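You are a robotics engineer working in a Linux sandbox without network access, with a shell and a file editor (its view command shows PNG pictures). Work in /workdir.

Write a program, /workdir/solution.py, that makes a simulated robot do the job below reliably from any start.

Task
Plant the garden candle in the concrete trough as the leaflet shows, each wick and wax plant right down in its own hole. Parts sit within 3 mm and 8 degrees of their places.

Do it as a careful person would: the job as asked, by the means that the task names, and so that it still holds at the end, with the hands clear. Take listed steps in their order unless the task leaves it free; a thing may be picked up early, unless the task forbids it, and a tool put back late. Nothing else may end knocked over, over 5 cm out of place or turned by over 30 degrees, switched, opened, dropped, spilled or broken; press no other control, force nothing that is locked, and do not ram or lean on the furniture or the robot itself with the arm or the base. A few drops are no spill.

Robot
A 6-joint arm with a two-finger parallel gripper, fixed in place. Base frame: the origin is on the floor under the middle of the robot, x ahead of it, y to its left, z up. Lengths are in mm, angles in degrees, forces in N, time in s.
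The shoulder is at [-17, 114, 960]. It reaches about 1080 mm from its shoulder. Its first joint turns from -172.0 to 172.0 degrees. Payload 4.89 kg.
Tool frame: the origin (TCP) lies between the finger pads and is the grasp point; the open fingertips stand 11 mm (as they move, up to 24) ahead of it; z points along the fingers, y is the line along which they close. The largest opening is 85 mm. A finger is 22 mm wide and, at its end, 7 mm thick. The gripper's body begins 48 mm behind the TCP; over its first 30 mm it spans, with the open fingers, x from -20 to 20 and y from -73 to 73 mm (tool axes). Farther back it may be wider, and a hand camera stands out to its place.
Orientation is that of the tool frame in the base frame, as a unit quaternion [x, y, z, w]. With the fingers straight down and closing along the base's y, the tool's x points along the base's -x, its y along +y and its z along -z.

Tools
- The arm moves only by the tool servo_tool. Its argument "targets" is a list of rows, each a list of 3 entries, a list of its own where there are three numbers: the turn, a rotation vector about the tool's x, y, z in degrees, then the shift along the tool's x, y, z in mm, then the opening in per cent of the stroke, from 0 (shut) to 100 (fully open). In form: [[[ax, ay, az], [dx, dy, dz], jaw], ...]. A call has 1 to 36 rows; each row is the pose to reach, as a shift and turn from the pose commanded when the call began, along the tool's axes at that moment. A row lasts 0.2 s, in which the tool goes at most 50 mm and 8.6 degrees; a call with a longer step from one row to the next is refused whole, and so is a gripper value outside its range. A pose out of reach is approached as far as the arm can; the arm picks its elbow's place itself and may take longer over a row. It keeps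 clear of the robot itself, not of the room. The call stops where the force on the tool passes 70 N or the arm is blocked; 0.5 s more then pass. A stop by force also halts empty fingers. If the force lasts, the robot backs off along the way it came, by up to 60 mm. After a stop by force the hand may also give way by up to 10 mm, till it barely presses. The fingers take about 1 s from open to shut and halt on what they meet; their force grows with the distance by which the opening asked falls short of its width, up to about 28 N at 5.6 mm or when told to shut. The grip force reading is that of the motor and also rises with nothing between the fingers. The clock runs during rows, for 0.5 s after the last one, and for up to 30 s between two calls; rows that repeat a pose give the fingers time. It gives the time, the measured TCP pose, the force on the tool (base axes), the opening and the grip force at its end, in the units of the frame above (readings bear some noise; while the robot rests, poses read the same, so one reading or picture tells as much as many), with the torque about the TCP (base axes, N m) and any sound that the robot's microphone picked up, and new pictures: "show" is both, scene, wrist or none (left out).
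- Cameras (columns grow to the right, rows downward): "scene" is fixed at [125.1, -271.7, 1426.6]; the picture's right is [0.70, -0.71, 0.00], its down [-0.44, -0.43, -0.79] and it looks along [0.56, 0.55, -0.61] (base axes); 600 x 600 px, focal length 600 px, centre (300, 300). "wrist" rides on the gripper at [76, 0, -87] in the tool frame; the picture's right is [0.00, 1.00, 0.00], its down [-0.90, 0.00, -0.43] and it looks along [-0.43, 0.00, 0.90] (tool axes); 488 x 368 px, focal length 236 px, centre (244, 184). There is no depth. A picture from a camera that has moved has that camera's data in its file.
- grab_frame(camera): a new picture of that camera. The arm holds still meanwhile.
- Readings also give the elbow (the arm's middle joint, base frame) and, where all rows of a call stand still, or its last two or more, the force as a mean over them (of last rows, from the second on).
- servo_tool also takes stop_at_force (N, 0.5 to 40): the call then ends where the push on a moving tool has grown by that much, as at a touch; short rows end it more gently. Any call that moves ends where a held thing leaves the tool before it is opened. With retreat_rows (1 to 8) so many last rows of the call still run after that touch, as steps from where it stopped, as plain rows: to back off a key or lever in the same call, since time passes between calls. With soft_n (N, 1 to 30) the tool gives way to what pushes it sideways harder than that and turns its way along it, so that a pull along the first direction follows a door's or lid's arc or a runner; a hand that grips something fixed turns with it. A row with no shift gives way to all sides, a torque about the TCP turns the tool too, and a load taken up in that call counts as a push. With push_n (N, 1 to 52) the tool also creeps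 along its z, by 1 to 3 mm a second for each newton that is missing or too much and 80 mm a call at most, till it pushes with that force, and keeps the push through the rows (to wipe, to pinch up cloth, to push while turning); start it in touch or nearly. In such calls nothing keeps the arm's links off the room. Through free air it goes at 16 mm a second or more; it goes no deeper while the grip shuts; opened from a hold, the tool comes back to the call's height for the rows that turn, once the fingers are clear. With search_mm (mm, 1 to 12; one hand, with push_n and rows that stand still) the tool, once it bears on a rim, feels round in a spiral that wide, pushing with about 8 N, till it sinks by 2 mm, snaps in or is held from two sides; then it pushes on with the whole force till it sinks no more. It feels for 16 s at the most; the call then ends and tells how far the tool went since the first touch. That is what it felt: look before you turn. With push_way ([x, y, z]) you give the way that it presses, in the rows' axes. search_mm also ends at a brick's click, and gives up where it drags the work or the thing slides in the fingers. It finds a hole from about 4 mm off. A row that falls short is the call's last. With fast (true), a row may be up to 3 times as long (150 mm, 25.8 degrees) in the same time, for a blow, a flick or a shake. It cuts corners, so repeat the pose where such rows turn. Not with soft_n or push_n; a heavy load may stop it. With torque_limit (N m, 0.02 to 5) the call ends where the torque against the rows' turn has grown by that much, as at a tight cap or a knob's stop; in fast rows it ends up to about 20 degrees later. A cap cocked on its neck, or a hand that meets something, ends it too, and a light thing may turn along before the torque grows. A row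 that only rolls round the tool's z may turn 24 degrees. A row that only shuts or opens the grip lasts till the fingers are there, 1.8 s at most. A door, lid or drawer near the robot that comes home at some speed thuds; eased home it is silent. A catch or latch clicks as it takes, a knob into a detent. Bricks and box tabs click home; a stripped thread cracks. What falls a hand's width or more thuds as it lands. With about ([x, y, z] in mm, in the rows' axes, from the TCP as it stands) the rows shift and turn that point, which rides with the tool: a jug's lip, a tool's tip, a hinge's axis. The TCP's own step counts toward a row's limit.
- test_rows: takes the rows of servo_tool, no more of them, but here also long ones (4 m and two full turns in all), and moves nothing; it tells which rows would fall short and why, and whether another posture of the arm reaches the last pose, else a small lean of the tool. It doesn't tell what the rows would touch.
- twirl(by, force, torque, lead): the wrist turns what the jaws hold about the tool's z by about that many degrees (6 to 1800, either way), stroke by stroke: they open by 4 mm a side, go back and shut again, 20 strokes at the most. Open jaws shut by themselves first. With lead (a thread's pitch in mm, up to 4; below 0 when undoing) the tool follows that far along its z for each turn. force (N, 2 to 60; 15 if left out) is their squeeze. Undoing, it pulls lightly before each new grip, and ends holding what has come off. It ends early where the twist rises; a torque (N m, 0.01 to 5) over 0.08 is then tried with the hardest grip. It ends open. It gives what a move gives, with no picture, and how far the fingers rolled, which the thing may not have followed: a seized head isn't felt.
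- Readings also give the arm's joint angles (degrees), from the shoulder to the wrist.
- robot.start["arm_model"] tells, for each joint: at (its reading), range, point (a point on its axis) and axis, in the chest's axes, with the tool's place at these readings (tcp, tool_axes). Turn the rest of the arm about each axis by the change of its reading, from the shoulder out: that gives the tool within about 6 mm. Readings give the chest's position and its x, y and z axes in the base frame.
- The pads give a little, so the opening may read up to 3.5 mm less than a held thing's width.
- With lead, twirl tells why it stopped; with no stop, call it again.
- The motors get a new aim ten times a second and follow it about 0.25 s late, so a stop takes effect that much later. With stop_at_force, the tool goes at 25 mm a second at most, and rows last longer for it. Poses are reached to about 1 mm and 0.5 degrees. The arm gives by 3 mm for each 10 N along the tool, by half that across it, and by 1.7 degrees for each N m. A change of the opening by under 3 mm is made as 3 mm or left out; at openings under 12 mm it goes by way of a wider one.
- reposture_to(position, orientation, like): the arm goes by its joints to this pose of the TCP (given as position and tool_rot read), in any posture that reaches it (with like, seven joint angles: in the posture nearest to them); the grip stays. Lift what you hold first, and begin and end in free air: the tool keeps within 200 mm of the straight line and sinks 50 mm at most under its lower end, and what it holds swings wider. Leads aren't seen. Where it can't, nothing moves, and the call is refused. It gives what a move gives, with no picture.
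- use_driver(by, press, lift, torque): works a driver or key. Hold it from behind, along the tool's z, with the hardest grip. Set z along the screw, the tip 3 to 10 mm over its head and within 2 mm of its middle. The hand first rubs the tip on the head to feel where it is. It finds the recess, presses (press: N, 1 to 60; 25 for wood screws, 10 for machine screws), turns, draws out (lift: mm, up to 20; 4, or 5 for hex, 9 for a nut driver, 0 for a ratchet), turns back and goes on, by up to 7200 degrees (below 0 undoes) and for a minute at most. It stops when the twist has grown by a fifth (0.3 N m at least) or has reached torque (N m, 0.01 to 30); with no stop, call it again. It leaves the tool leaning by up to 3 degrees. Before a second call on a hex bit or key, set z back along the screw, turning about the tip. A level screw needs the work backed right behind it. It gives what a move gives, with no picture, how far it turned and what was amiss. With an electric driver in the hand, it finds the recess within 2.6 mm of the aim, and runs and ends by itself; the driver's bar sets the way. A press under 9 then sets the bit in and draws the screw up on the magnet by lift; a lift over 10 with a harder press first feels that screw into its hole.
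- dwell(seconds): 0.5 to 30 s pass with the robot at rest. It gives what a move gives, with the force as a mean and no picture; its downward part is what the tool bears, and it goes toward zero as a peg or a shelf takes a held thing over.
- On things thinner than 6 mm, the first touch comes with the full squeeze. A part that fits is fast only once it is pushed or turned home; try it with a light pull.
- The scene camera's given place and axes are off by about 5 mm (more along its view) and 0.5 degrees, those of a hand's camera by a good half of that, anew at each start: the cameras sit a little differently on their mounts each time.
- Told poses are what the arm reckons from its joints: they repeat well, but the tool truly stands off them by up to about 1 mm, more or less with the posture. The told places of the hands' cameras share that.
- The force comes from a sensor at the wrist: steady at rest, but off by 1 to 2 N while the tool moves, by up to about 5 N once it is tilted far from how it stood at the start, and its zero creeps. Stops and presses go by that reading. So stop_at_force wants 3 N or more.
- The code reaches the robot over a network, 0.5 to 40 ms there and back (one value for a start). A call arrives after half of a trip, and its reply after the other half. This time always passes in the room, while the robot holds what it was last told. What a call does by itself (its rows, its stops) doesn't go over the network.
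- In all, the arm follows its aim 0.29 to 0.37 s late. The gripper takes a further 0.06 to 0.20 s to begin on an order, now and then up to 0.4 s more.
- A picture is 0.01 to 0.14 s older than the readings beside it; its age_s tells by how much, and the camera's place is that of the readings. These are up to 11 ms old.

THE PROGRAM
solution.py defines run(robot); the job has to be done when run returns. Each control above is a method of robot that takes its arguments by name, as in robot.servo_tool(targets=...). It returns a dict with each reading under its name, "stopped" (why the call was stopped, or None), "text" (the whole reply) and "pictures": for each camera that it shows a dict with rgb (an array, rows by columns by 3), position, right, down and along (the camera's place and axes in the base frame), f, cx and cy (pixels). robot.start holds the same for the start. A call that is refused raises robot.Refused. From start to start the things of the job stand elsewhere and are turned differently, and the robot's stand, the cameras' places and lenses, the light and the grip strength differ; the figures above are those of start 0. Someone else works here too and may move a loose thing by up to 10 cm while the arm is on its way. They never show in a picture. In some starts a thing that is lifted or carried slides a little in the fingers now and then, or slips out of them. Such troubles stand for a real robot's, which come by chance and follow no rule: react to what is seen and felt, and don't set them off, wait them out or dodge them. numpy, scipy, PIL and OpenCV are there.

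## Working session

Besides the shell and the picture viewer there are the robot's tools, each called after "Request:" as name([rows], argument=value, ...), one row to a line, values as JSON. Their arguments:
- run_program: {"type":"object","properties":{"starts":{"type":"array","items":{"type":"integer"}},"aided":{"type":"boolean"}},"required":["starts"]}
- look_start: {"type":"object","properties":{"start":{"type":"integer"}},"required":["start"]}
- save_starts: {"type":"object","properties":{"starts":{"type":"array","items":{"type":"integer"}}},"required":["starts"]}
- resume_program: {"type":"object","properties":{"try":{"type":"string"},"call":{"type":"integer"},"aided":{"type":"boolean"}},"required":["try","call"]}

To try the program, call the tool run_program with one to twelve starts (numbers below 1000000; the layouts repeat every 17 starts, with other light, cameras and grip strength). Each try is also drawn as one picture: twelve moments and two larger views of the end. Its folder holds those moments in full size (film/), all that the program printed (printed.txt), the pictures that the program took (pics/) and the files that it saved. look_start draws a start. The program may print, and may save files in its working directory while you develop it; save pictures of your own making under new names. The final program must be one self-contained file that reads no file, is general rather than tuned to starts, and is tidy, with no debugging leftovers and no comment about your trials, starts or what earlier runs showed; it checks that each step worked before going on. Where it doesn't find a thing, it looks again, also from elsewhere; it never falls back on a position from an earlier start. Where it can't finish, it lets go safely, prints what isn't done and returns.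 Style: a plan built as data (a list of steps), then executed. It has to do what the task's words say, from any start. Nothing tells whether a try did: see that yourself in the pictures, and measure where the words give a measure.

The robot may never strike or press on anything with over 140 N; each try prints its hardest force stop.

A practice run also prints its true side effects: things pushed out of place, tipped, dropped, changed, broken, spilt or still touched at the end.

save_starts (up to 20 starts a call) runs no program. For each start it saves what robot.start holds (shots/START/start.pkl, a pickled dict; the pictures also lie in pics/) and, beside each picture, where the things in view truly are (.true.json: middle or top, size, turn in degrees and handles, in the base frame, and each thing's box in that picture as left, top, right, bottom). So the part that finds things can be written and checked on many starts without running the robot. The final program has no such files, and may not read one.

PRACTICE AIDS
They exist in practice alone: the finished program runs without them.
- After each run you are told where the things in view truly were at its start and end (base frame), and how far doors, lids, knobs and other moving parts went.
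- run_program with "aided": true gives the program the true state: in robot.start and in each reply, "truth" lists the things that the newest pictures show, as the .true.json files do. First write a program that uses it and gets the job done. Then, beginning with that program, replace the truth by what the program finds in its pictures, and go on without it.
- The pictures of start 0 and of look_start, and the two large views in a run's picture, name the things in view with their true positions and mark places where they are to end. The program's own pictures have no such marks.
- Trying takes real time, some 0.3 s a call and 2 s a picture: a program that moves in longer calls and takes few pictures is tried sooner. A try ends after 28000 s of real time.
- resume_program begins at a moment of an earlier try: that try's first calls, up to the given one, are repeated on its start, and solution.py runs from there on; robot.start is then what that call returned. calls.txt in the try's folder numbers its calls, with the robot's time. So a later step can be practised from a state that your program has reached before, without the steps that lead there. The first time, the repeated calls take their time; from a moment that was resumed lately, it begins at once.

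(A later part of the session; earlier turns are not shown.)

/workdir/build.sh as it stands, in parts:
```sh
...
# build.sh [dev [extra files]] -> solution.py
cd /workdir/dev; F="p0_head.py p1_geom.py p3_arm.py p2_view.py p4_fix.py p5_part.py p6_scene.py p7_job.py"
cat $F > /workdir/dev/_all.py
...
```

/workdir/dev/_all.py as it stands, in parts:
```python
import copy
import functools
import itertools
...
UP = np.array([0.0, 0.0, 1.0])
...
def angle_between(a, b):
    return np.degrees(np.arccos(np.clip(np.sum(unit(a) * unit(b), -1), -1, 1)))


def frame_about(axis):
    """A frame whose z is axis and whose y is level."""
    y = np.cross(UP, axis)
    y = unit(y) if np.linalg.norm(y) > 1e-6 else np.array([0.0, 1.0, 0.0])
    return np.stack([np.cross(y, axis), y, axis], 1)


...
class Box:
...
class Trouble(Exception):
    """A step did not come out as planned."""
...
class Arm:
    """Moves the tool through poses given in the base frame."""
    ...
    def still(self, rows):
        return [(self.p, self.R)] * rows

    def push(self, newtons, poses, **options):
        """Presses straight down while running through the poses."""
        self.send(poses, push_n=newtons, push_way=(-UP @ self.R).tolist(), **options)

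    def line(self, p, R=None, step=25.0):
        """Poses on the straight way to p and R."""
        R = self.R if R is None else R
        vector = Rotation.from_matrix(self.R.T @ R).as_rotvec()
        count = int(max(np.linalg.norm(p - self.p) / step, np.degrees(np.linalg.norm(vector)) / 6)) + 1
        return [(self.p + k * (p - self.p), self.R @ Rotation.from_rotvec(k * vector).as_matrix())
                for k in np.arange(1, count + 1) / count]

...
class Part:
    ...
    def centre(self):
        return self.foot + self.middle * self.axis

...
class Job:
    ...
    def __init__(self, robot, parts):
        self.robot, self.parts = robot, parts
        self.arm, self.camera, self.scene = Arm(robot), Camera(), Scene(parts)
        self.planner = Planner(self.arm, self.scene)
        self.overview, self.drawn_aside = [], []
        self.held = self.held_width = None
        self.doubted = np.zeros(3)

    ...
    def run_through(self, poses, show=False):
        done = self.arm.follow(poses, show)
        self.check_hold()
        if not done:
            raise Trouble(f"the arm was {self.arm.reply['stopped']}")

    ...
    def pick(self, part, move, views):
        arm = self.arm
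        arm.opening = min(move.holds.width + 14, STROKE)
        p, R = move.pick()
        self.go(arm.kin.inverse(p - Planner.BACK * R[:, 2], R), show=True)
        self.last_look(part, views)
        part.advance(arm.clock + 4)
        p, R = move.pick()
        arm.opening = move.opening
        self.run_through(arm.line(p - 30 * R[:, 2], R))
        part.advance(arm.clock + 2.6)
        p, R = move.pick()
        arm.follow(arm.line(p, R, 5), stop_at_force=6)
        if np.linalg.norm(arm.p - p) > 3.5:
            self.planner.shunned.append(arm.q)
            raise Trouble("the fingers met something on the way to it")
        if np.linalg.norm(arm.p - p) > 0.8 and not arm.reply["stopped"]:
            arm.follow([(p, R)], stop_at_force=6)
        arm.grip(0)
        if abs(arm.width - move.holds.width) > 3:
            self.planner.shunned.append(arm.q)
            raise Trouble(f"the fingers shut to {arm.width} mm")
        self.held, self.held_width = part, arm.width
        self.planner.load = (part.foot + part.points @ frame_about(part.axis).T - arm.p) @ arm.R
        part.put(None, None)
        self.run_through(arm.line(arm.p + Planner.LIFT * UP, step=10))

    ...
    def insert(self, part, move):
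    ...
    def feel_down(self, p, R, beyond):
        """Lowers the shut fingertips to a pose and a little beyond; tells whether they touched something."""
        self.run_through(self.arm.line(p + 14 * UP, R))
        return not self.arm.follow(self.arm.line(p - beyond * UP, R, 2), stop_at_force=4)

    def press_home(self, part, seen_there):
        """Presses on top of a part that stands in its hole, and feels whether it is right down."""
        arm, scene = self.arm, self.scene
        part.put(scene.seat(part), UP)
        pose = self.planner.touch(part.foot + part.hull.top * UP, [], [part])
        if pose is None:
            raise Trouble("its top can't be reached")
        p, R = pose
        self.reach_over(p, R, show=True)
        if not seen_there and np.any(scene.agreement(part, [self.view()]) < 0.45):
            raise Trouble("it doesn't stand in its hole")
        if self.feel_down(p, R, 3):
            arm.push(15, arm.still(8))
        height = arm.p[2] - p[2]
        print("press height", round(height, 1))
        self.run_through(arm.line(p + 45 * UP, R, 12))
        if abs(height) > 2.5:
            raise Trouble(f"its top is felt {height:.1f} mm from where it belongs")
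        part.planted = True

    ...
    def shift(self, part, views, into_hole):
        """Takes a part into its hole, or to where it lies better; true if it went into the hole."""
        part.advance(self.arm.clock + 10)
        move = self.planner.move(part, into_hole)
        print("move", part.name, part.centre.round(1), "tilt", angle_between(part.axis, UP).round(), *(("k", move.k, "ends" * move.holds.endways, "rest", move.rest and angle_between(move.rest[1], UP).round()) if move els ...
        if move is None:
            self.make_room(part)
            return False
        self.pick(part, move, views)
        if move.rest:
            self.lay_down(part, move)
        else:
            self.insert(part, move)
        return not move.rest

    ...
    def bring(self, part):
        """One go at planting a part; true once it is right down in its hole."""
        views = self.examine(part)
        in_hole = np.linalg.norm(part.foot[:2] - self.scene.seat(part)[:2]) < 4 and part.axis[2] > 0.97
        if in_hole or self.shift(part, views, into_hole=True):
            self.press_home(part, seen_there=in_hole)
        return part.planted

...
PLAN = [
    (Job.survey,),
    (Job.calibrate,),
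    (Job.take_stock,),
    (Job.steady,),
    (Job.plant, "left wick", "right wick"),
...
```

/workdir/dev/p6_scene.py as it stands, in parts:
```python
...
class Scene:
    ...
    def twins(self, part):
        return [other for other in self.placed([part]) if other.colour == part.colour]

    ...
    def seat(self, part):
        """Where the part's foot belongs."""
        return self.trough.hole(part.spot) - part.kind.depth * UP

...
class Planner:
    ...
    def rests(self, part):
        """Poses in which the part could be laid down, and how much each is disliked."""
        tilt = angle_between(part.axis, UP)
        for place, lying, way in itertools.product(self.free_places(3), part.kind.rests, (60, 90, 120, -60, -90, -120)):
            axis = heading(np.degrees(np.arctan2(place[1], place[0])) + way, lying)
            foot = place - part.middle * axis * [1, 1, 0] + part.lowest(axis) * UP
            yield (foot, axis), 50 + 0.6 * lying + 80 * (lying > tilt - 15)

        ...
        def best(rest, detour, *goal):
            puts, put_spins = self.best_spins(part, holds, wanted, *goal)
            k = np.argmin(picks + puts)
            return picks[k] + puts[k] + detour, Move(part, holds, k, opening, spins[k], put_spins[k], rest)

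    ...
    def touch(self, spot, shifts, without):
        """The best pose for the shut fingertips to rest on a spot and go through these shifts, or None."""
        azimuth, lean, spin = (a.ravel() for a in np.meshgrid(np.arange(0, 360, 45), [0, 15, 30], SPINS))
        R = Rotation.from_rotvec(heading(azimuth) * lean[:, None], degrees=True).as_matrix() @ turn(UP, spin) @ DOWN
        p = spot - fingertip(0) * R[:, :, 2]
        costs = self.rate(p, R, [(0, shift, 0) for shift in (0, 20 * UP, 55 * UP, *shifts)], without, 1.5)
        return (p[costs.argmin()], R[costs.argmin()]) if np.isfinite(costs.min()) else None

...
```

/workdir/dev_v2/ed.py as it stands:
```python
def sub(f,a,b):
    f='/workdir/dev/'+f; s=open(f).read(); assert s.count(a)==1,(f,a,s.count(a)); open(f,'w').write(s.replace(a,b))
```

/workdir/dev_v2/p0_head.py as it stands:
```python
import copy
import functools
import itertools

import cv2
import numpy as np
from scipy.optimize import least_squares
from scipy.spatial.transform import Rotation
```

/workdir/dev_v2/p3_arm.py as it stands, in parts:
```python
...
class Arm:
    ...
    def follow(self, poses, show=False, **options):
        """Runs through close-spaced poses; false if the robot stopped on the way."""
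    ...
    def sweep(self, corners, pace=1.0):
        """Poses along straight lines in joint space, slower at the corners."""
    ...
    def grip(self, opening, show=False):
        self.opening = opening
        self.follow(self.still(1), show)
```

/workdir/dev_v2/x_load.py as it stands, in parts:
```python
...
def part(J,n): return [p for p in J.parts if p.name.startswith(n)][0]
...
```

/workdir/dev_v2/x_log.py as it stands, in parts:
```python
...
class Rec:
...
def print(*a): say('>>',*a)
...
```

```bash
cd /workdir && cat dev/p6_scene.py; cat dev/x_log.py; cat dev/rep.py; cat dev/x_drop.py
```

```text
# ---------------------------------------------------------------- the scene

class Scene:
    """Where everything is, as far as the pictures have shown it."""

    DEEP, LONG = 700.0, 1600.0
    ENOUGH = 30.0

    def __init__(self, parts):
        self.parts = parts
        self.trough = Trough([part.spot for part in parts])
        self.sought = [
            self.trough, Leaflet("leaflet"), Leaflet("leaflet"),
            Fixture("board", "wood", (112, 176), TABLE + 20), Fixture("board", "wood", (112, 176), TABLE + 20),
            Fixture("blue box", "blue", (165, 48), TABLE + 26), Fixture("pink box", "rose", (105, 52), TABLE + 34),
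            Fixture("white box", "paper", (125, 44), TABLE + 40)]
        self.front = self.left = None

    @property
    def fixtures(self):
        return [fixture for fixture in self.sought if fixture.pose is not None]

    @property
    def boards(self):
        return [fixture for fixture in self.fixtures if fixture.name == "board"]

    @property
    def region(self):
        return np.array([[self.front, self.left - self.LONG], [self.front + self.DEEP, self.left]])

    def solids(self, without=()):
        return [solid for fixture in self.fixtures if fixture not in without for solid in fixture.solids()]

    def placed(self, without=()):
        return [part for part in self.parts if part.foot is not None and part not in without]

    def distance(self, points, without=()):
        """From each point to the nearest thing on the table."""
        return np.min([thing.distance(points) for thing in self.solids(without) + self.placed(without)], 0)

    def twins(self, part):
        return [other for other in self.placed([part]) if other.colour == part.colour]

    def decoys(self, part):
        """Other things that show the part's colour."""
        printed = [solid for fixture in self.fixtures for solid in fixture.solids()
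                   if fixture.name == "leaflet" or (fixture.colour, part.colour) == ("rose", "pink")]
        return printed + [Box(twin.centre, frame_about(twin.axis), [7, 7, twin.middle + 3]) for twin in self.twins(part)]

    def map_fixtures(self, views):
        self.front, self.left = table_edges(views)
        for fixture in self.sought:
            if fixture.pose is None:
                fixture.locate(views, *self.region, self.fixtures)

    def seat(self, part):
        """Where the part's foot belongs."""
        return self.trough.hole(part.spot) - part.kind.depth * UP

    def carry_along(self):
        for part in self.parts:
            if part.planted:
                part.put(self.seat(part), UP)

    def moved(self, views):
        """Fixtures whose edges aren't where they were. Those that are well seen are corrected."""
        doubtful = []
        for fixture in self.fixtures:
            pose, count, looked = fixture.refine(views, fixture.pose, self.fixtures)
            if looked > 25 and count < 0.25 * looked:
                doubtful.append(fixture)
            elif count > 40 and fixture is not self.trough:
                fixture.pose = pose
        return doubtful

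    def sighting(self, part, views, centre, axis):
        return Sighting(part, part.keeping_pace(views), centre, axis, self.solids(), self.decoys(part))

    def agreement(self, part, views):
        """How well each view agrees with the part's pose, leaving out those in which it would be hidden."""
        overlap, seen = self.sighting(part, views, part.centre, part.axis).overlaps(part.centre, part.axis)
        return overlap[seen > 0.3]

    def refit(self, part, views, centre, axis):
        """A pose near the given one, and how well each view that sees it agrees."""
        sighting = self.sighting(part, views, centre, axis)
        if axis[2] < 1:
            centre, axis, _ = sighting.fit(centre, axis)
        if angle_between(axis, UP) < (27 if part.has_stem or sighting.floor > TABLE else 6):
            centre, axis = sighting.fit_upright(centre)[0], UP
        overlap, seen = sighting.overlaps(centre, axis)
        foot = centre - part.middle * axis
        gap = foot[2] - part.lowest(axis) - TABLE
        return foot - (gap if gap < 3 else 0) * UP, axis, overlap[seen > 0.3]

    def unrest(self, part, foot, axis):
        """By how many millimetres a pose floats, overhangs its support or cuts into something."""
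        points = foot + part.points @ frame_about(axis).T
        gaps = np.minimum(self.distance(points, [part]), points[:, 2] - TABLE)
        support = cv2.convexHull(points[gaps < max(gaps.min(), 0) + 4, :2].astype("f4"))
        overhang = -cv2.pointPolygonTest(support, (foot + part.middle * axis)[:2].tolist(), True)
        holes = self.trough.place(self.trough.holes)
        in_hole = axis[2] > 0.94 and (np.linalg.norm(holes[:, :2] - foot[:2], axis=1).min() < 4
                                      or any(board.solids()[0].distance(foot) < 0 for board in self.boards))
        return np.maximum(np.array([gaps.min(), overhang, 0 if in_hole else -gaps.min()]) - 3, 0).sum()

    def likelier(self, part, upright, leaning):
        """Of two fits, the one that suits both the pictures and the way things come to rest."""
        costs = [cost * (1 + 0.08 * min(self.unrest(part, centre - part.middle * axis, axis), 6))
                 for centre, axis, cost in (upright, leaning)]
        return upright if costs[0] < 1.12 * costs[1] else leaning

    def find(self, part, views, agreeing=np.min):
        """Sets the part's pose from these views; false if they don't show it."""
        around = self.trough.pose if part.last_seen is None else part.last_seen
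        guesses = part.guesses(part.keeping_pace(views), self.solids(), self.decoys(part), self.region, around[:2])
        found = []
        before = [] if part.foot is None else [(part.centre, part.axis)]
        for guess, known in itertools.chain(before, zip(guesses, [None] * 10)):
            seeing = [view for view in views if view.sample(view.free, guess[None, None])[1].item() > 0.5]
            seeing = sorted(seeing, key=lambda view: np.linalg.norm(view.at - guess))[:4]
            if not seeing:
                continue
            centre, axis, _ = self.likelier(part, *self.sighting(part, seeing, guess, None).search(guess, known))
            foot, axis, overlaps = self.refit(part, seeing, centre, axis if part.has_stem or axis[2] > 0 else -axis)
            if len(overlaps) and all(twin.distance(foot + part.middle * axis) > 3 for twin in self.twins(part)):
                doubt = min(0.015 * self.unrest(part, foot, axis), 0.3 if len(overlaps) > 1 else 0.1)
                found.append((agreeing(overlaps) - 0.1 / len(overlaps) - doubt, foot, axis))
                if found[-1][0] > 0.62:
                    break
        quality, foot, axis = max(found, key=lambda item: item[0], default=(0, None, None))
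        if quality > (0.5 if agreeing is np.min else 0.4):
            part.foot, part.axis = foot, axis
            return True
        return False

    def gaps(self, centres, radii, without=()):
        """The free room round each set of balls. Fingers may come closer to flat tops than to the rest."""
        x, y, z = np.moveaxis(centres, -1, 0)
        room = np.minimum(np.minimum(z - TABLE + 2, self.left - 4 - y), self.front + self.DEEP - x)
        room = np.minimum(room - radii, self.ENOUGH).ravel()
        points, radii = centres.reshape(-1, 3), np.broadcast_to(radii, x.shape).ravel()
        reach = radii + self.ENOUGH
        for k, thing in enumerate(self.solids(without) + self.placed(without)):
            low, high = thing.bounds
            near = np.flatnonzero(points[:, 2] - reach < high[2])
            for i in (0, 1):
                near = near[np.abs(points[near, i] - (low[i] + high[i]) / 2) < reach[near] + (high[i] - low[i]) / 2]
            wax = 2 * (k == 0) * (points[near, 2] > high[2])
            room[near] = np.minimum(room[near], thing.distance(points[near]) - radii[near] + wax)
        return room.reshape(x.shape).min(-1)


# ---------------------------------------------------------------- planning

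DOWN = np.diag([-1.0, 1.0, -1.0])
LEANS = np.r_[np.arange(-112.5, 113, 7.5), -150, -135, -120, 120, 135, 150]
SPINS = np.arange(0, 360, 15.0)

# Where on the pad a part is gripped (behind the fingertip, off its middle) and how much that is disliked.
PAD_SPOTS = [(11, 0, 0), (7.5, 0, 3), (5.5, 0, 6), (5.5, 4, 9), (5.5, -4, 9)]
CORNER_SPOTS = [(2.6, 0, 15), (2.2, 8.5, 25), (2.2, -8.5, 25)]


class Holds:
    """Ways to hold a part: across its axis, where lean 0 holds it from above, or by its two ends."""

    def __init__(self, part, endways=False):
        self.endways = endways
        self.width = part.hull.top if endways else part.kind.width
        if endways:
            ways = [(-90, twist, part.hull.top / 2, 40) for twist in (-90, 90)]
        else:
            ways = [(lean, 0, height, 3 * k) for lean in LEANS for k, height in enumerate(part.kind.grips)]
        spots = PAD_SPOTS + (CORNER_SPOTS if part.kind is WICK else [])
        lean, twist, self.height, extra, depth, side, cost = np.array([a + b for a in ways for b in spots]).T
        self.cost = cost + extra
        self.R = DOWN @ turn([0, 1.0, 0], lean) @ turn(UP, twist)
        self.point = np.stack([side, 0 * side, fingertip(self.width) - depth], 1)

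    def tool(self, k, spin, foot, frame):
        """The tool's pose for hold k, turned by spin about the part's axis, which is the frame's z."""
        R = frame @ turn(UP, spin) @ self.R[k]
        return foot + self.height[k][..., None] * frame[:, 2] - (R @ self.point[k][..., None])[..., 0], R


class Move:
    """One way to take a part and put it somewhere: into its hole, or down on the table at rest."""

    def __init__(self, part, holds, k, opening, pick_spin, put_spin, rest):
        self.part, self.frame = part, frame_about(part.axis)
        self.holds, self.k, self.opening = holds, k, opening
        self.pick_spin, self.put_spin, self.rest = pick_spin, put_spin, rest

    def pick(self):
        frame = swing(self.frame[:, 2], self.part.axis) @ self.frame
        return self.holds.tool(self.k, self.pick_spin, self.part.foot, frame)

    def put(self, foot, axis):
        return self.holds.tool(self.k, self.put_spin, foot, frame_about(axis))


class Planner:
    BACK, LIFT, LET_GO = 45.0, 35.0, 8.0
    PACE = np.array([1, 1, 1, 0.45, 0.45, 0.2])
    # How much wider than the part the fingers open, the least room round them, and the dislike of that.
    MARGINS = [(14, 2.0, 0), (8, 1.5, 20), (6, -1.0, 80)]

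    def __init__(self, arm, scene):
        self.arm, self.kin, self.scene = arm, arm.kin, scene
        self.load = np.zeros((0, 3))
        self.shunned = []

    def room(self, q, opening, without=(), loaded=True):
        """The free room round hand, wrist and load in each posture."""
        load = self.load if loaded else self.load[:0]
        hand = hand_balls(round(min(opening, STROKE)))
        p, R = self.kin.forward(q)
        local = np.concatenate([hand[:, :3], load])
        links, link_radii = self.kin.balls(q)
        centres = np.concatenate([p[:, None] + local @ R.transpose(0, 2, 1), links], 1)
        radii = np.r_[hand[:, 3] + 2 * (hand[:, 2] < -40), np.zeros(len(load)), link_radii + 7]
        return self.scene.gaps(centres.astype("f4"), radii.astype("f4"), without)

    def effort(self, q):
        """Dislike of postures that are far away, near a limit or have given trouble."""
        cost = 0.03 * np.abs((q - self.arm.q) * self.PACE).sum(1)
        cost += 0.6 * np.maximum(15 - np.minimum(q - self.kin.LOW, self.kin.HIGH - q), 0).sum(1)
        for bad in self.shunned:
            cost += 60 * np.exp(-np.abs(q - bad).max(1) / 25)
        return cost

    def rate(self, p, R, stages, without, least):
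        """The cost of each pose. Stages are (way back along the tool, shift, opening) from it."""
        tilt = angle_between(R[:, :, 2], -UP)
        live = np.flatnonzero(tilt < 85)
        room = np.full(len(p), np.inf)
        for back, shift, opening in stages:
            q = self.kin.inverse(p[live] - back * R[live, :, 2] + shift, R[live])
            reached = self.kin.allowed(q)
            live, q = live[reached], q[reached]
            room[live] = np.minimum(room[live], self.room(q, opening, without, loaded=False))
            live = live[room[live] > least]
        cost = np.full(len(p), np.inf)
        cost[live] = (self.effort(self.kin.inverse(p[live], R[live])) + (tilt[live] / 10) ** 2
                      + 1.2 * np.maximum(7 - room[live], 0) ** 2)
        return cost

    def best_spins(self, part, holds, wanted, spins, foot, axis, opening, least):
        """For each hold, the lowest cost of using it on a part in this pose, and the spin for that."""
        stages = [(back, 0, opening) for back in (0, 15, 30, self.BACK)]
        stages += [(0, up * UP, holds.width) for up in (0, 15, self.LIFT)]
        k = np.repeat(np.flatnonzero(wanted), len(spins))
        p, R = holds.tool(k, np.resize(spins, len(k)), foot, frame_about(axis))
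        cost = np.full((len(wanted), len(spins)), np.inf)
        cost[wanted] = self.rate(p, R, stages, [part], least).reshape(-1, len(spins))
        return cost.min(1), spins[cost.argmin(1)]

    def free_places(self, count):
        """Bare places on the table, well within reach."""
        scene = self.scene
        x, y = np.meshgrid(np.arange(scene.front + 70, 850, 15), scene.trough.pose[1] + np.arange(-360, 361, 15))
        points = np.stack([x.ravel(), y.ravel(), np.full(x.size, TABLE + 15)], 1)
        room = np.minimum(scene.distance(points), scene.left - 100 - points[:, 1])
        out = np.linalg.norm(points[:, :2] - self.kin.base[:2], axis=1)
        scores = np.minimum(room, 110) - 0.15 * np.abs(out - 560) - 0.03 * np.linalg.norm(points - self.arm.p, axis=1)
        scores[room < 45] = -np.inf
        for _ in range(count):
            if np.isfinite(scores.max()):
                best = points[scores.argmax()]
                yield np.r_[best[:2], TABLE]
                scores[np.linalg.norm(points - best, axis=1) < 90] = -np.inf

    def rests(self, part):
        """Poses in which the part could be laid down, and how much each is disliked."""
        tilt = angle_between(part.axis, UP)
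        for place, lying, way in itertools.product(self.free_places(3), part.kind.rests, (60, 90, 120, -60, -90, -120)):
            axis = heading(np.degrees(np.arctan2(place[1], place[0])) + way, lying)
            foot = place - part.middle * axis * [1, 1, 0] + part.lowest(axis) * UP
            yield (foot, axis), 50 + 0.6 * lying + 80 * (lying > tilt - 15)

    def moves(self, part, holds, into_hole, spare, least):
        """Each goal's best move with these holds, and its cost."""
        opening, loose = min(holds.width + spare, STROKE), holds.width + self.LET_GO
        everything = np.ones(len(holds.cost), bool)
        picks, spins = self.best_spins(part, holds, everything, SPINS, part.foot, part.axis, opening, least)
        picks = picks + holds.cost
        wanted = np.isfinite(picks)

        def best(rest, detour, *goal):
            puts, put_spins = self.best_spins(part, holds, wanted, *goal)
            k = np.argmin(picks + puts)
            return picks[k] + puts[k] + detour, Move(part, holds, k, opening, spins[k], put_spins[k], rest)

        found = []
        if wanted.any() and into_hole and not holds.endways:
            found.append(best(None, 0, SPINS, self.scene.seat(part), UP, loose, 1.0))
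        if wanted.any() and not (found and found[0][0] < 70):
            found += [best(rest, detour, np.array([0.0, 180.0]), *rest, loose, 2.0) for rest, detour in self.rests(part)]
        return found

    def move(self, part, into_hole):
        """The best way to bring the part into its hole, or else into a better pose; None if it is hemmed in."""
        cost, move = np.inf, None
        for spare, least, worry in self.MARGINS[:2 if self.shunned else 3]:
            for holds in (Holds(part), Holds(part, endways=True)):
                for new, other in self.moves(part, holds, into_hole, spare, least):
                    if new + worry < cost:
                        cost, move = new + worry, other
                if cost < worry + 130:
                    return move
        return move

    def aim(self, move):
        """The tool's pose that seats the held part in its hole, with the trough as it stands now."""
        part, holds, seat = move.part, move.holds, self.scene.seat(move.part)
        only = np.arange(len(holds.cost)) == move.k
        costs, spins = self.best_spins(part, holds, only, SPINS, seat, UP, holds.width + self.LET_GO, 0.0)
        if not np.isfinite(costs[move.k]):
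            raise Trouble("there is no room for the hand at its hole")
        move.put_spin = spins[move.k]
        return move.put(seat, UP)

    def touch(self, spot, shifts, without):
        """The best pose for the shut fingertips to rest on a spot and go through these shifts, or None."""
        azimuth, lean, spin = (a.ravel() for a in np.meshgrid(np.arange(0, 360, 45), [0, 15, 30], SPINS))
        R = Rotation.from_rotvec(heading(azimuth) * lean[:, None], degrees=True).as_matrix() @ turn(UP, spin) @ DOWN
        p = spot - fingertip(0) * R[:, :, 2]
        costs = self.rate(p, R, [(0, shift, 0) for shift in (0, 20 * UP, 55 * UP, *shifts)], without, 1.5)
        return (p[costs.argmin()], R[costs.argmin()]) if np.isfinite(costs.min()) else None

    def ways_out(self, points, without):
        """Level directions in which a body can slide, those toward the most room first."""
        ways = heading(SPINS)
        moved = points + np.arange(0, 41, 10)[:, None, None, None] * ways[:, None]
        room = np.minimum(self.scene.distance(moved, without), moved[..., 0] - self.scene.front - 10).min(-1)
        return [ways[k] for k in np.argsort(-room[-1]) if room[:, k].min() > room[0, k] - 2]

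    def viewpoint(self, marks, earlier, distance, slants, beside=None, without=()):
        """A posture from which the camera sees the marks from a new side.

        With a part in hand, beside is the posture that it is bound for; it is then kept low and off the table's edge.
        """
        point = marks.mean(0)
        azimuth, slant, roll, way = (a.ravel() for a in np.meshgrid(
            np.arange(0, 360, 30), slants, np.arange(0, 360, 30), distance * np.array([1, 1.25, 1.6])))
        out = heading(azimuth, slant)
        side = heading(azimuth + 90)
        frames = np.stack([np.cross(side, -out), side, -out], -1)
        R = frames @ turn(UP, roll) @ turn([0, 1.0, 0], CAMERA_SLANT - 9)
        eyes = point + way[:, None] * out
        q = self.kin.inverse(eyes - R @ CAMERA_AT, R)
        good = self.kin.allowed(q)
        q, out, way = q[good], out[good], way[good]
        cost = self.effort(q) + 25 * (way / distance - 1) + 0.1 * angle_between(R[good, :, 2], -UP)
        if beside is not None:
            x, _, z = self.kin.forward(q)[0].T
            cost += 0.15 * np.abs((q - beside) * self.PACE).sum(1)
            cost += 0.3 * (z - TABLE) + 0.2 * np.maximum(self.scene.front + 150 - x, 0)
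        for view in earlier:
            cost += 0.8 * np.maximum(65 - angle_between(out, view.at - point), 0)
        lines = marks[:, None, None] + np.linspace(8, 0.9 * distance, 20)[:, None, None] * out
        cost += 90 * (self.scene.distance(lines, without) < 2).any(1).mean(0)
        cost[self.room(q, self.arm.opening) < 18] = np.inf
        if not np.isfinite(cost).any():
            raise Trouble("there is no place from which to look")
        return q[cost.argmin()]

    def raised(self, q, height):
        """The posture with the shoulder raised till the tool is at this height, its direction kept."""
        options = q - np.outer(np.arange(0, 50), [0, 1, 0, 1, 0, 0])
        options = options[self.kin.allowed(options) | (np.arange(50) == 0)]
        return options[np.abs(self.kin.forward(options)[0][:, 2] - height).argmin()]

    def route(self, goal):
        """Corners of a free way in joint space."""
        if not np.isfinite(goal).all():
            raise Trouble("it is out of reach")
        start, routes = self.arm.q, []
        for height in (None, 830, 850, 870, 890, 920, 960, 1020, 1100, 1200):
            corners = [start] + ([self.raised(q, height) for q in (start, goal)] if height else []) + [goal]
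            corners = [start] + [b for a, b in zip(corners, corners[1:]) if np.abs(a - b).max() > 0.01]
            q = np.concatenate([start[None]] + [np.linspace(a, b, int(np.abs((b - a) * self.PACE).max() * 1.5) + 2)
                                                for a, b in zip(corners, corners[1:])])
            room = self.room(q, self.arm.opening)
            run = np.cumsum(np.r_[0, np.abs(np.diff(q, axis=0) * self.PACE).max(1)])
            needed = np.minimum(np.minimum(room[0] - 1 + 1.5 * run, room[-1] - 1 + 1.5 * (run[-1] - run)), 20)
            routes.append(((room - needed).min(), corners))
            if routes[-1][0] >= 0:
                break
        shortfall, corners = max(routes, key=lambda item: item[0])
        if shortfall < -12:
            self.shunned.append(goal)
            raise Trouble("the way is blocked")
        return corners


import pickle, sys, time, traceback, builtins
_run=run
class Rec:
    def __init__(s,robot): s.r=robot; s.start=robot.start; s.log=[robot.start]; s.Refused=robot.Refused; s.t=time.process_time()
    def __getattr__(s,n):
        f=getattr(s.r,n)
        def g(**k):
            fr=sys._getframe(1); st=[]; part=None
            while fr:
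                if type(fr.f_locals.get('self')).__name__=='Job':
                    if fr.f_code.co_name not in('run_through','go'): st.append(fr.f_code.co_name)
                    part=part or (fr.f_code.co_name!='inspect' and fr.f_locals.get('part',None)); s.job=fr.f_locals['self']
                fr=fr.f_back
            cpu=time.process_time()-s.t
            o=f(**k); s.t=time.process_time(); o['tag']='/'.join(st[::-1]); o['part']=getattr(part,'name',''); o['args']={a:b for a,b in k.items() if a!='targets'}; s.log.append(o)
            J=s.job; o['state']=dict(mount=J.camera.mount.copy(),gains=J.camera.gains.copy(),edges=(J.scene.front,J.scene.left),fix=[f.pose for f in J.scene.sought],parts=[(p.foot,p.axis,p.planted) for p in J.parts],q=J.arm.q,opening=J.arm.opening)
            say('#%d'%(len(s.log)-1),o['part'][:6],'/'.join(st[::-1][-3:]),'t',o.get('clock'),'cpu %.1f'%cpu,o.get('position'),'tilt %d'%angle_between(Rotation.from_quat(o['tool_rot']).as_matrix()[:,2],-UP) if 'tool_rot' in o else '','F',o.get('ft_force'),'w',o.get('width'),'P'*bool(o.get('pictures')),(o.get('stopped') or '')[:70],o.get('the tool went since the first touch',''))
            return o
        return g
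LINES=[]
def say(*a): LINES.append(' '.join(str(x) for x in a))
def print(*a): say('>>',*a)
def run(robot):
    r=Rec(robot)
    try: _run(r)
    except Exception: say('>> CRASH',traceback.format_exc())
    for o in r.log:
        for c in (o.get('pictures') or {}).values(): c['rgb']=cv2.imencode('.png',np.ascontiguousarray(c['rgb']))[1]
    pickle.dump(r.log,open('log.pkl','wb')); open('trace.txt','w').write('\n'.join(LINES)+'\n')
    builtins.print(LINES[-1][-300:])
exec(open('/workdir/dev/x_load.py').read())
for d in sorted(sum([glob.glob(f'/workdir/runs/{a}*') for a in sys.argv[1:]],[]),key=lambda d:(d.split('_')[0],int(d.split('start')[1]))):
    d=os.path.basename(d)
    if not os.path.exists(f'/workdir/runs/{d}/log.pkl'): print(d,'NO LOG'); continue
    L=load(d,False); T=open(f'/workdir/runs/{d}/trace.txt').read().split('\n'); out=[]; last=0; H=[]
    for l in T:
        if l.startswith('#'): last=int(l.split()[0][1:])
        elif l.startswith('>> press'): H.append(float(l.split()[-1]))
        elif l.startswith('>> move'):
            if 'tilt 0.0' not in l or 'None' not in l: out.append((last,re.sub(r' (rosette|bloom|cactus)|k \d+ +|tilt ','',re.sub(r'\[.*\] ','',l[8:]).replace('.0','').replace(' rest None',''))))
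        elif l and 'All wicks' not in l and not ('slipped' in l and any(m.startswith('DROP') and last-i<2 for i,m in out)): out.append((last,l.strip('> ')[:170]))
    ref=None; nre=0; ns=0
    for i,o in enumerate(L[1:],1):
        F=o.get('ft_force',[0,0,0])
        if np.hypot(*F[:2])>7 or abs(F[2])>19: out.append((i,f"F{np.array(F).round()} {o['tag'].split('/')[-1]}"))
        if 'search_mm' in o['args']: out.append((i,f"search {o['part'][:6]} {o.get('the tool went since the first touch')} {o['clock']-L[i-1]['clock']:.0f}s"))
        if 'recheck' in o['tag'] and 'recheck' not in L[i-1].get('tag',''): out.append((i,'recheck'))
        if '/search' in o['tag'] and '/search' not in L[i-1].get('tag',''): out.append((i,'SEARCH '+o['part'][:6]))
        held=o['state']['opening']==0 and o.get('width',0)>5
        if not held: ref=None
        elif o.get('pictures') and truth(o,o['part']):
            R=Rot.from_quat(o['tool_rot']).as_matrix(); c=min([(np.array(t['centre'])-o['position'])@R for t in truth(o,o['part'])],key=np.linalg.norm)
            if ref is None: ref=c
            elif np.linalg.norm(c-ref)>1.8: out.append((i,f"SLID {o['part'][:6]} {c-ref}")); ref=c
    print(d,len(L),'calls',L[-1].get('clock'),'s press',min(H+[0]),max(H+[-9]),'OK' if any('All wicks' in l for l in T) else 'FAILED','| '+'; '.join(f'#{i} {m}' for i,m in sorted(out,key=lambda x:x[0])))


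import sys, zlib
DROP_P, DROP_MAX = 0.3, 4
_send=Arm.send
def send(self, poses, **options):
    fr=sys._getframe(1); names=[]; job=None
    while fr:
        names.append(fr.f_code.co_name)
        if type(fr.f_locals.get('self')).__name__=='Job': job=fr.f_locals['self']
        fr=fr.f_back
    if not hasattr(self,'rng'): self.rng=np.random.default_rng(zlib.crc32(np.ascontiguousarray(self.robot.start['pictures']['wrist']['rgb']).tobytes())+globals().get('SALT',0)); self.drops=0; self.chosen=None
    if job and job.held and 'go' in names and 'recover' not in names and self.drops<DROP_MAX and len(poses)>2 and self.rng.random()<(DROP_P if 'find_hole' in names else DROP_P/4):
        self.drops+=1; k=int(self.rng.integers(1,len(poses)))
        jaws=[0]*k+[100*(self.width+7)/STROKE]*3
        rows=[[Rotation.from_matrix(self.R.T@R).as_rotvec(degrees=True).tolist(),(self.R.T@(p-self.p)).tolist(),j] for (p,R),j in zip(poses,jaws)][:36]
        rows+=[rows[-1][:2]+[jaws[-1]]]*(len(rows)<36)
        self.note(self.robot.servo_tool(targets=rows)); print('DROP',job.held.name)
        self.note(self.robot.servo_tool(targets=[[[0,0,0],[0,0,0],0]],show='wrist'))
        self.reply['stopped']='harness'
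        return self.reply
    return _send(self,poses,**options)
Arm.send=send
```

```bash
cd /workdir && export OMP_NUM_THREADS=1 && cat dev/ed.py && python dev/rep.py 014 018 | cut -c1-75; awk 'length>120{print FILENAME": "FNR": "length}' dev/p*.py; python -m pyflakes dev/_all.py 2>&1 | head
```

```text
def sub(f,a,b):
    f='/workdir/dev/'+f; s=open(f).read(); assert s.count(a)==1,(f,a,s.count(a)); open(f,'w').write(s.replace(a,b))
014_start1 222 calls 537.7 s press -0.7 -0.4 OK | #11 recheck
014_start2 276 calls 717.7 s press -0.8 -0.4 OK | #20 teal 139 rest 90 drif
014_start3 232 calls 593.2 s press -0.4 0.1 OK | #66 round 121 rest 90; #81
014_start4 225 calls 555.7 s press -0.6 -0.1 OK | #68 round 87 
014_start6 218 calls 532.7 s press -0.9 -0.3 OK | 
014_start7 300 calls 747.0 s press -1.1 -0.6 OK | #70 purple 155 rest 90; #
014_start12 241 calls 597.1 s press -1.5 -0.9 OK | #68 tall 89 ; #158 teal 
014_start16 232 calls 579.2 s press -1.2 -0.6 OK | #87 purple 134 rest 90; 
018_start18 289 calls 724.1 s press -1.1 -0.5 OK | #116 DROP purple rosette
018_start19 378 calls 1053.3 s press -1.4 -0.8 OK | #21 teal 136 rest 90 dr
018_start20 239 calls 611.8 s press -1.5 -0.7 OK | #63 round 121 rest 90; #
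018_start21 326 calls 843.9 s press -0.5 0.1 OK | #27 DROP left wick; #37 l
018_start23 341 calls 879.3 s press -0.6 8.6 OK | #21 round 91 rest 90; #82
018_start24 263 calls 683.0 s press -0.9 -0.3 OK | #65 purple 156 rest 90; 
018_start28 342 calls 882.4 s press 0 1.0 OK | #34 DROP right wick; #43 rig
018_start29 501 calls 1522.8 s press -1.1 -0.7 OK | #53 DROP left wick; #62
018_start33 340 calls 901.4 s press -0.8 -0.5 OK | #92 purple 134 rest 90; 
dev/p6_scene.py: 50: 121
dev/p6_scene.py: 301: 121
dev/p7_job.py: 330: 305
python3.13: No module named pyflakes
```

```bash
cd /workdir && export OMP_NUM_THREADS=1 && python dev/rep.py 018_start23; grep -n -B14 -A22 "press height 8.6" runs/018_start23/trace.txt | cut -c1-200
```

```text
018_start23 341 calls 879.3 s press -0.6 8.6 OK | #21 round 91 rest 90; #82 round 87 ; #89 DROP round cactus; #98 round 87 ; #143 orange 29 ; #154 search orange [-2.4, 4.8, -5.3] 17s; #162 orange rosette: its top is felt 8.3 mm from where it belongs; #183 orange rosette: its top is felt 8.6 mm from where it belongs; #188 orange 51 ; #217 DROP purple rosette; #224 purple 178 rest 135; #238 purple 134 rest 90; #254 purple 90 
185-#169 orange bring/shift/pick t 454.1 cpu 0.0 [612.2, 288.6, 816.0] tilt 0 F [-0.7, -0.9, 1.1] w 51.2   
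186-#170 orange bring/shift/pick t 455.4 cpu 0.0 [612.2, 288.6, 816.0] tilt 0 F [-0.6, -0.4, 1.3] w 38.4   
187-#171 orange bring/shift/pick t 456.9 cpu 0.0 [611.9, 288.6, 850.9] tilt 0 F [-1.1, 0.3, 1.4] w 38.4   
188-#172 orange insert/find_hole/look_at t 460.6 cpu 0.3 [618.1, 305.6, 858.6] tilt 3 F [-0.6, -0.6, 0.8] w 38.4 P  
189-#173 orange bring/shift/insert t 462.1 cpu 0.2 [617.4, 285.7, 843.6] tilt 0 F [-0.3, 0.1, 0.8] w 38.4   
190-#174 orange bring/shift/insert t 463.0 cpu 0.0 [616.5, 286.4, 833.3] tilt 0 F [-0.3, -0.8, 1.0] w 38.4   
191-#175 orange bring/shift/insert t 465.8 cpu 0.0 [617.0, 286.1, 816.3] tilt 0 F [-0.1, -0.3, 1.0] w 38.4  stopped in row 11: the force on the tool changed by as much as was ask 
192-#176 orange bring/shift/insert t 468.0 cpu 0.0 [617.5, 286.8, 815.9] tilt 0 F [-2.3, 0.4, 16.6] w 38.4   
193-#177 orange shift/insert/let_go t 469.5 cpu 0.0 [617.5, 286.8, 816.0] tilt 0 F [-0.5, -0.6, 0.9] w 47.2   
194-#178 orange shift/insert/let_go t 471.2 cpu 0.0 [617.1, 286.2, 854.1] tilt 0 F [-0.1, -0.8, 0.3] w 47.2   
195-#179 orange bring/press_home/reach_over t 472.5 cpu 0.1 [617.8, 282.7, 886.5] tilt 0 F [-0.5, -1.5, 0.7] w 0.0 P  
196-#180 orange bring/press_home/feel_down t 473.6 cpu 0.0 [617.7, 281.9, 845.1] tilt 0 F [-0.9, -1.1, 1.1] w 0.0   
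197-#181 orange bring/press_home/feel_down t 475.1 cpu 0.0 [618.5, 281.9, 839.7] tilt 0 F [-0.7, -0.4, 1.4] w 0.0  stopped in row 5: the force on the tool changed by as much as was aske 
198-#182 orange persist/bring/press_home t 477.4 cpu 0.0 [619.6, 282.1, 839.8] tilt 0 F [-1.8, -2.9, 14.4] w 0.0   
199:>> press height 8.6
200-#183 orange persist/bring/press_home t 478.9 cpu 0.0 [616.6, 282.8, 869.7] tilt 0 F [-0.1, -0.3, 0.4] w 0.0   
201->> orange rosette: its top is felt 8.6 mm from where it belongs
202-#184 orange examine/close_views/look_at t 480.5 cpu 0.2 [606.9, 301.9, 870.5] tilt 3 F [0.0, -0.7, 0.4] w 0.0 P  
203-#185 orange bring/examine/close_views t 483.2 cpu 0.2 [607.0, 301.8, 870.5] tilt 3 F [0.3, -0.8, 0.5] w 0.0 P  
204-#186 orange examine/close_views/look_at t 488.2 cpu 0.2 [607.0, 302.0, 862.6] tilt 31 F [-0.1, -1.0, 1.0] w 0.0   
205-#187 orange examine/close_views/look_at t 489.9 cpu 0.0 [606.6, 307.4, 870.5] tilt 37 F [-0.2, 0.2, 1.4] w 0.0 P  
206-#188 orange examine/close_views/look_at t 494.2 cpu 0.4 [656.6, 274.7, 870.8] tilt 40 F [-0.4, 0.0, -0.1] w 0.0 P  
207->> move orange rosette [620.3 281.8 799.1] tilt 51.0 k 48  rest None
208-#189 orange bring/shift/pick t 499.9 cpu 1.5 [597.2, 275.3, 855.7] tilt 22 F [0.5, -0.5, 0.8] w 51.9 P  
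209-#190 orange bring/shift/pick t 500.9 cpu 0.1 [602.6, 275.8, 842.1] tilt 22 F [0.2, -0.9, 1.7] w 51.9   
210-#191 orange bring/shift/pick t 502.9 cpu 0.0 [614.2, 277.7, 814.5] tilt 23 F [-0.2, -0.5, 2.1] w 51.9   
211-#192 orange bring/shift/pick t 504.2 cpu 0.0 [614.1, 277.7, 814.5] tilt 23 F [-0.3, -0.3, 2.3] w 37.2   
212-#193 orange bring/shift/pick t 505.7 cpu 0.0 [613.9, 277.8, 848.7] tilt 23 F [0.4, -0.7, 0.7] w 37.2   
213-#194 orange insert/find_hole/look_at t 509.0 cpu 0.3 [642.5, 231.6, 839.8] tilt 23 F [-0.9, -0.4, 0.5] w 37.2 P  
214-#195 orange bring/shift/insert t 513.3 cpu 0.2 [613.2, 290.2, 841.0] tilt 45 F [0.5, 0.1, 1.6] w 37.2   
215-#196 orange bring/shift/insert t 514.1 cpu 0.0 [613.6, 291.1, 831.2] tilt 44 F [-0.3, -0.1, 1.6] w 37.2   
216-#197 orange bring/shift/insert t 516.7 cpu 0.0 [613.3, 291.3, 816.3] tilt 44 F [-0.7, 0.9, 0.8] w 37.2  stopped in row 10: the force on the tool changed by as much as was ask 
217-#198 orange bring/shift/insert t 518.6 cpu 0.0 [612.6, 291.0, 810.6] tilt 45 F [-0.1, 3.3, 3.1] w 37.2   
218-#199 orange bring/shift/insert t 520.8 cpu 0.0 [613.3, 290.8, 805.7] tilt 45 F [-2.6, -1.2, 14.0] w 37.2   
219-#200 orange shift/insert/let_go t 522.7 cpu 0.0 [613.3, 290.7, 805.7] tilt 45 F [0.1, -0.3, 0.9] w 46.1   
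220-#201 orange shift/insert/let_go t 524.4 cpu 0.0 [597.1, 318.0, 832.4] tilt 44 F [-0.1, -0.3, 0.8] w 46.1   
221-#202 orange bring/press_home/reach_over t 527.3 cpu 0.1 [618.0, 282.2, 886.0] tilt 0 F [0.1, -0.7, 0.4] w 0.0 P  
```

```bash
cd /workdir && cp -r dev dev_v3 2>/dev/null; cd dev && cat > /tmp/e1.py <<'EOF'
import sys; sys.path.insert(0,'/workdir/dev')
from ed import sub
sub('p7_job.py','''        if self.feel_down(p, R, 3):
            arm.push(15, arm.still(8))
        height = arm.p[2] - p[2]
        print("press height", round(height, 1))
        self.run_through(arm.line(p + 45 * UP, R, 12))
        if abs(height) > 2.5:
            raise Trouble(f"its top is felt {height:.1f} mm from where it belongs")
''','''        touched = self.feel_down(p, R, 5)
        if touched:
            arm.push(15, arm.still(8))
        height = arm.p[2] - p[2]
        self.run_through(arm.line(p + 45 * UP, R, 12))
        if not (touched and -4 < height < 2.5):
            self.askew = part
            raise Trouble(f"its top is felt {height:.1f} mm from where it belongs" if touched else "it isn't felt")
''')
sub('p7_job.py','''        self.held = self.held_width = None
''','''        self.held = self.held_width = self.askew = None
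''')
sub('p7_job.py','''        self.held, self.held_width = part, arm.width
''','''        self.held, self.held_width, self.askew = part, arm.width, None
''')
sub('p7_job.py','''        in_hole = np.linalg.norm(part.foot[:2] - self.scene.seat(part)[:2]) < 4 and part.axis[2] > 0.97
''','''        in_hole = (part is not self.askew and part.axis[2] > 0.97
                   and np.linalg.norm(part.foot[:2] - self.scene.seat(part)[:2]) < 4)
''')
s=open('p7_job.py').read().split('\n')
s=[l for l in s if not l.startswith('        print("move"')]
open('p7_job.py','w').write('\n'.join(s))
sub('p6_scene.py','''        return printed + [Box(twin.centre, frame_about(twin.axis), [7, 7, twin.middle + 3]) for twin in self.twins(part)]
''','''        twins = [Box(twin.centre, frame_about(twin.axis), [7, 7, twin.middle + 3]) for twin in self.twins(part)]
        return printed + twins
''')
sub('p6_scene.py','''            found += [best(rest, detour, np.array([0.0, 180.0]), *rest, loose, 2.0) for rest, detour in self.rests(part)]
''','''            level = np.array([0.0, 180.0])
            found += [best(rest, detour, level, *rest, loose, 2.0) for rest, detour in self.rests(part)]
''')
sub('p0_head.py','''import copy
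''','''"""Plants the garden candle: two wicks and seven wax plants, each right down in its own hole of the trough.

The hand's camera maps the table and is calibrated on the trough's holes. Each part is then found by its colour
and outline, gripped, felt into its hole and pressed home, and its height is checked by touch. A part that lies
awkwardly is first laid down better; one that slips or is moved is looked for again. PLAN, at the end of the
file, lists the steps. Lengths are in mm and angles in degrees, in the base frame unless said otherwise.
"""

import copy
''')
sub('x_log.py','''def run(robot):
    r=Rec(robot)
''','''_move=Planner.move
def _logged_move(self,part,into_hole):
    move=_move(self,part,into_hole)
    print("move", part.name, part.centre.round(1), "tilt", angle_between(part.axis, UP).round(), *(("k", move.k, "ends" * move.holds.endways, "rest", move.rest and angle_between(move.rest[1], UP).round()) if move else ("DRAW",)), *([f"drift {np.linalg.norm(part.drift):.1f}"] * int(part.drift.any())))
    return move
Planner.move=_logged_move
_line=Arm.line
def _logged_line(self,p,R=None,step=25.0):
    fr=sys._getframe(1)
    if fr.f_code.co_name=='press_home' and 'height' in fr.f_locals: print("press height", round(fr.f_locals['height'],1))
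    return _line(self,p,R,step)
Arm.line=_logged_line
def run(robot):
    r=Rec(robot)
''')
EOF
python /tmp/e1.py && cd .. && ./build.sh dev x_drop.py && awk 'length>120{print FILENAME": "FNR": "length}' dev/p*.py
# unused names
python - <<'EOF'
import ast,re,collections
src=open('/workdir/dev/_all.py').read(); t=ast.parse(src)
words=collections.Counter(re.findall(r'[A-Za-z_]\w*',src))
for n in ast.walk(t):
    if isinstance(n,(ast.FunctionDef,ast.ClassDef)) and words[n.name]<2 and not n.name.startswith('__'): print('unused def',n.name)
    if isinstance(n,ast.Name) and isinstance(n.ctx,ast.Store) and words[n.id]<2: print('unused name',n.id)
    if isinstance(n,ast.Attribute) and isinstance(n.ctx,ast.Store):
        loads=[m for m in ast.walk(t) if isinstance(m,ast.Attribute) and m.attr==n.attr and isinstance(m.ctx,ast.Load)]
        if not loads: print('unused attr',n.attr,n.lineno)
for f in ast.walk(t):
    if isinstance(f,ast.FunctionDef):
        loads={m.id for m in ast.walk(f) if isinstance(m,ast.Name) and isinstance(m.ctx,ast.Load)}
        for m in ast.walk(f):
            if isinstance(m,ast.Name) and isinstance(m.ctx,ast.Store) and m.id not in loads and m.id!='_': print('local unused',f.name,m.id)
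        for a in f.args.args:
            if a.arg not in loads and a.arg!='self': print('arg unused',f.name,a.arg)
EOF
grep -n "pace\b\|grip(.*show\|\.force\b" dev/_all.py
```

```text
1849 ../solution.py
unused attr force 202
arg unused outline eye
145:    for k in np.linspace(0, 1, 5):
202:        self.force = np.array(reply["ft_force"], float)
238:    def sweep(self, corners, pace=1.0):
239:        """Poses along straight lines in joint space, slower at the corners."""
242:            p, R = self.kin.forward(np.linspace(a, b, 41))
245:            cost = np.concatenate([[0], np.cumsum(np.maximum(shifts, turns) / pace + 1e-6)])
248:            share = np.interp(marks / marks[-1] * cost[-1], cost, np.linspace(0, 1, 41))
252:    def grip(self, opening, show=False):
399:            for t in np.linspace(-0.85, 0.85, int(self.half[1 - k] / 7)):
440:        steps = np.linspace(-span, span, 25)
498:        points = [self.on_face(x, 0) for x in np.linspace(-200, 200, 21)]
641:        return Shape(self.rows + np.c_[np.linspace(-margin, margin, len(self.rows)), np.full(len(self.rows), margin)])
686:        heights = np.linspace(self.outline.rows[0, 0], self.outline.top)
710:    def keeping_pace(self, views):
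988:        return Sighting(part, part.keeping_pace(views), centre, axis, self.solids(), self.decoys(part))
1027:        guesses = part.guesses(part.keeping_pace(views), self.solids(), self.decoys(part), self.region, around[:2])
1274:        lines = marks[:, None, None] + np.linspace(8, 0.9 * distance, 20)[:, None, None] * out
1288:        """Corners of a free way in joint space."""
1295:            q = np.concatenate([start[None]] + [np.linspace(a, b, int(np.abs((b - a) * self.PACE).max() * 1.5) + 2)
```

```bash
cd /workdir/dev && cat > /tmp/e2.py <<'EOF'
import sys; sys.path.insert(0,'/workdir/dev')
from ed import sub
sub('p3_arm.py','''        self.force = np.array(reply["ft_force"], float)
''','')
sub('p3_arm.py','def sweep(self, corners, pace=1.0):','def sweep(self, corners):')
sub('p3_arm.py','np.maximum(shifts, turns) / pace + 1e-6','np.maximum(shifts, turns) + 1e-6')
sub('p3_arm.py','''    def grip(self, opening, show=False):
        self.opening = opening
        self.follow(self.still(1), show)''','''    def grip(self, opening):
        self.opening = opening
        self.follow(self.still(1))''')
EOF
python /tmp/e2.py && grep -n "\.grip(" p*.py && cd .. && ./build.sh dev x_drop.py
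```

```text
p7_job.py:194:        arm.grip(0)
p7_job.py:205:        arm.grip(min(arm.width + Planner.LET_GO, STROKE))
p7_job.py:324:            arm.grip(min(max(arm.width + 6, arm.opening), STROKE))
1848 ../solution.py
```

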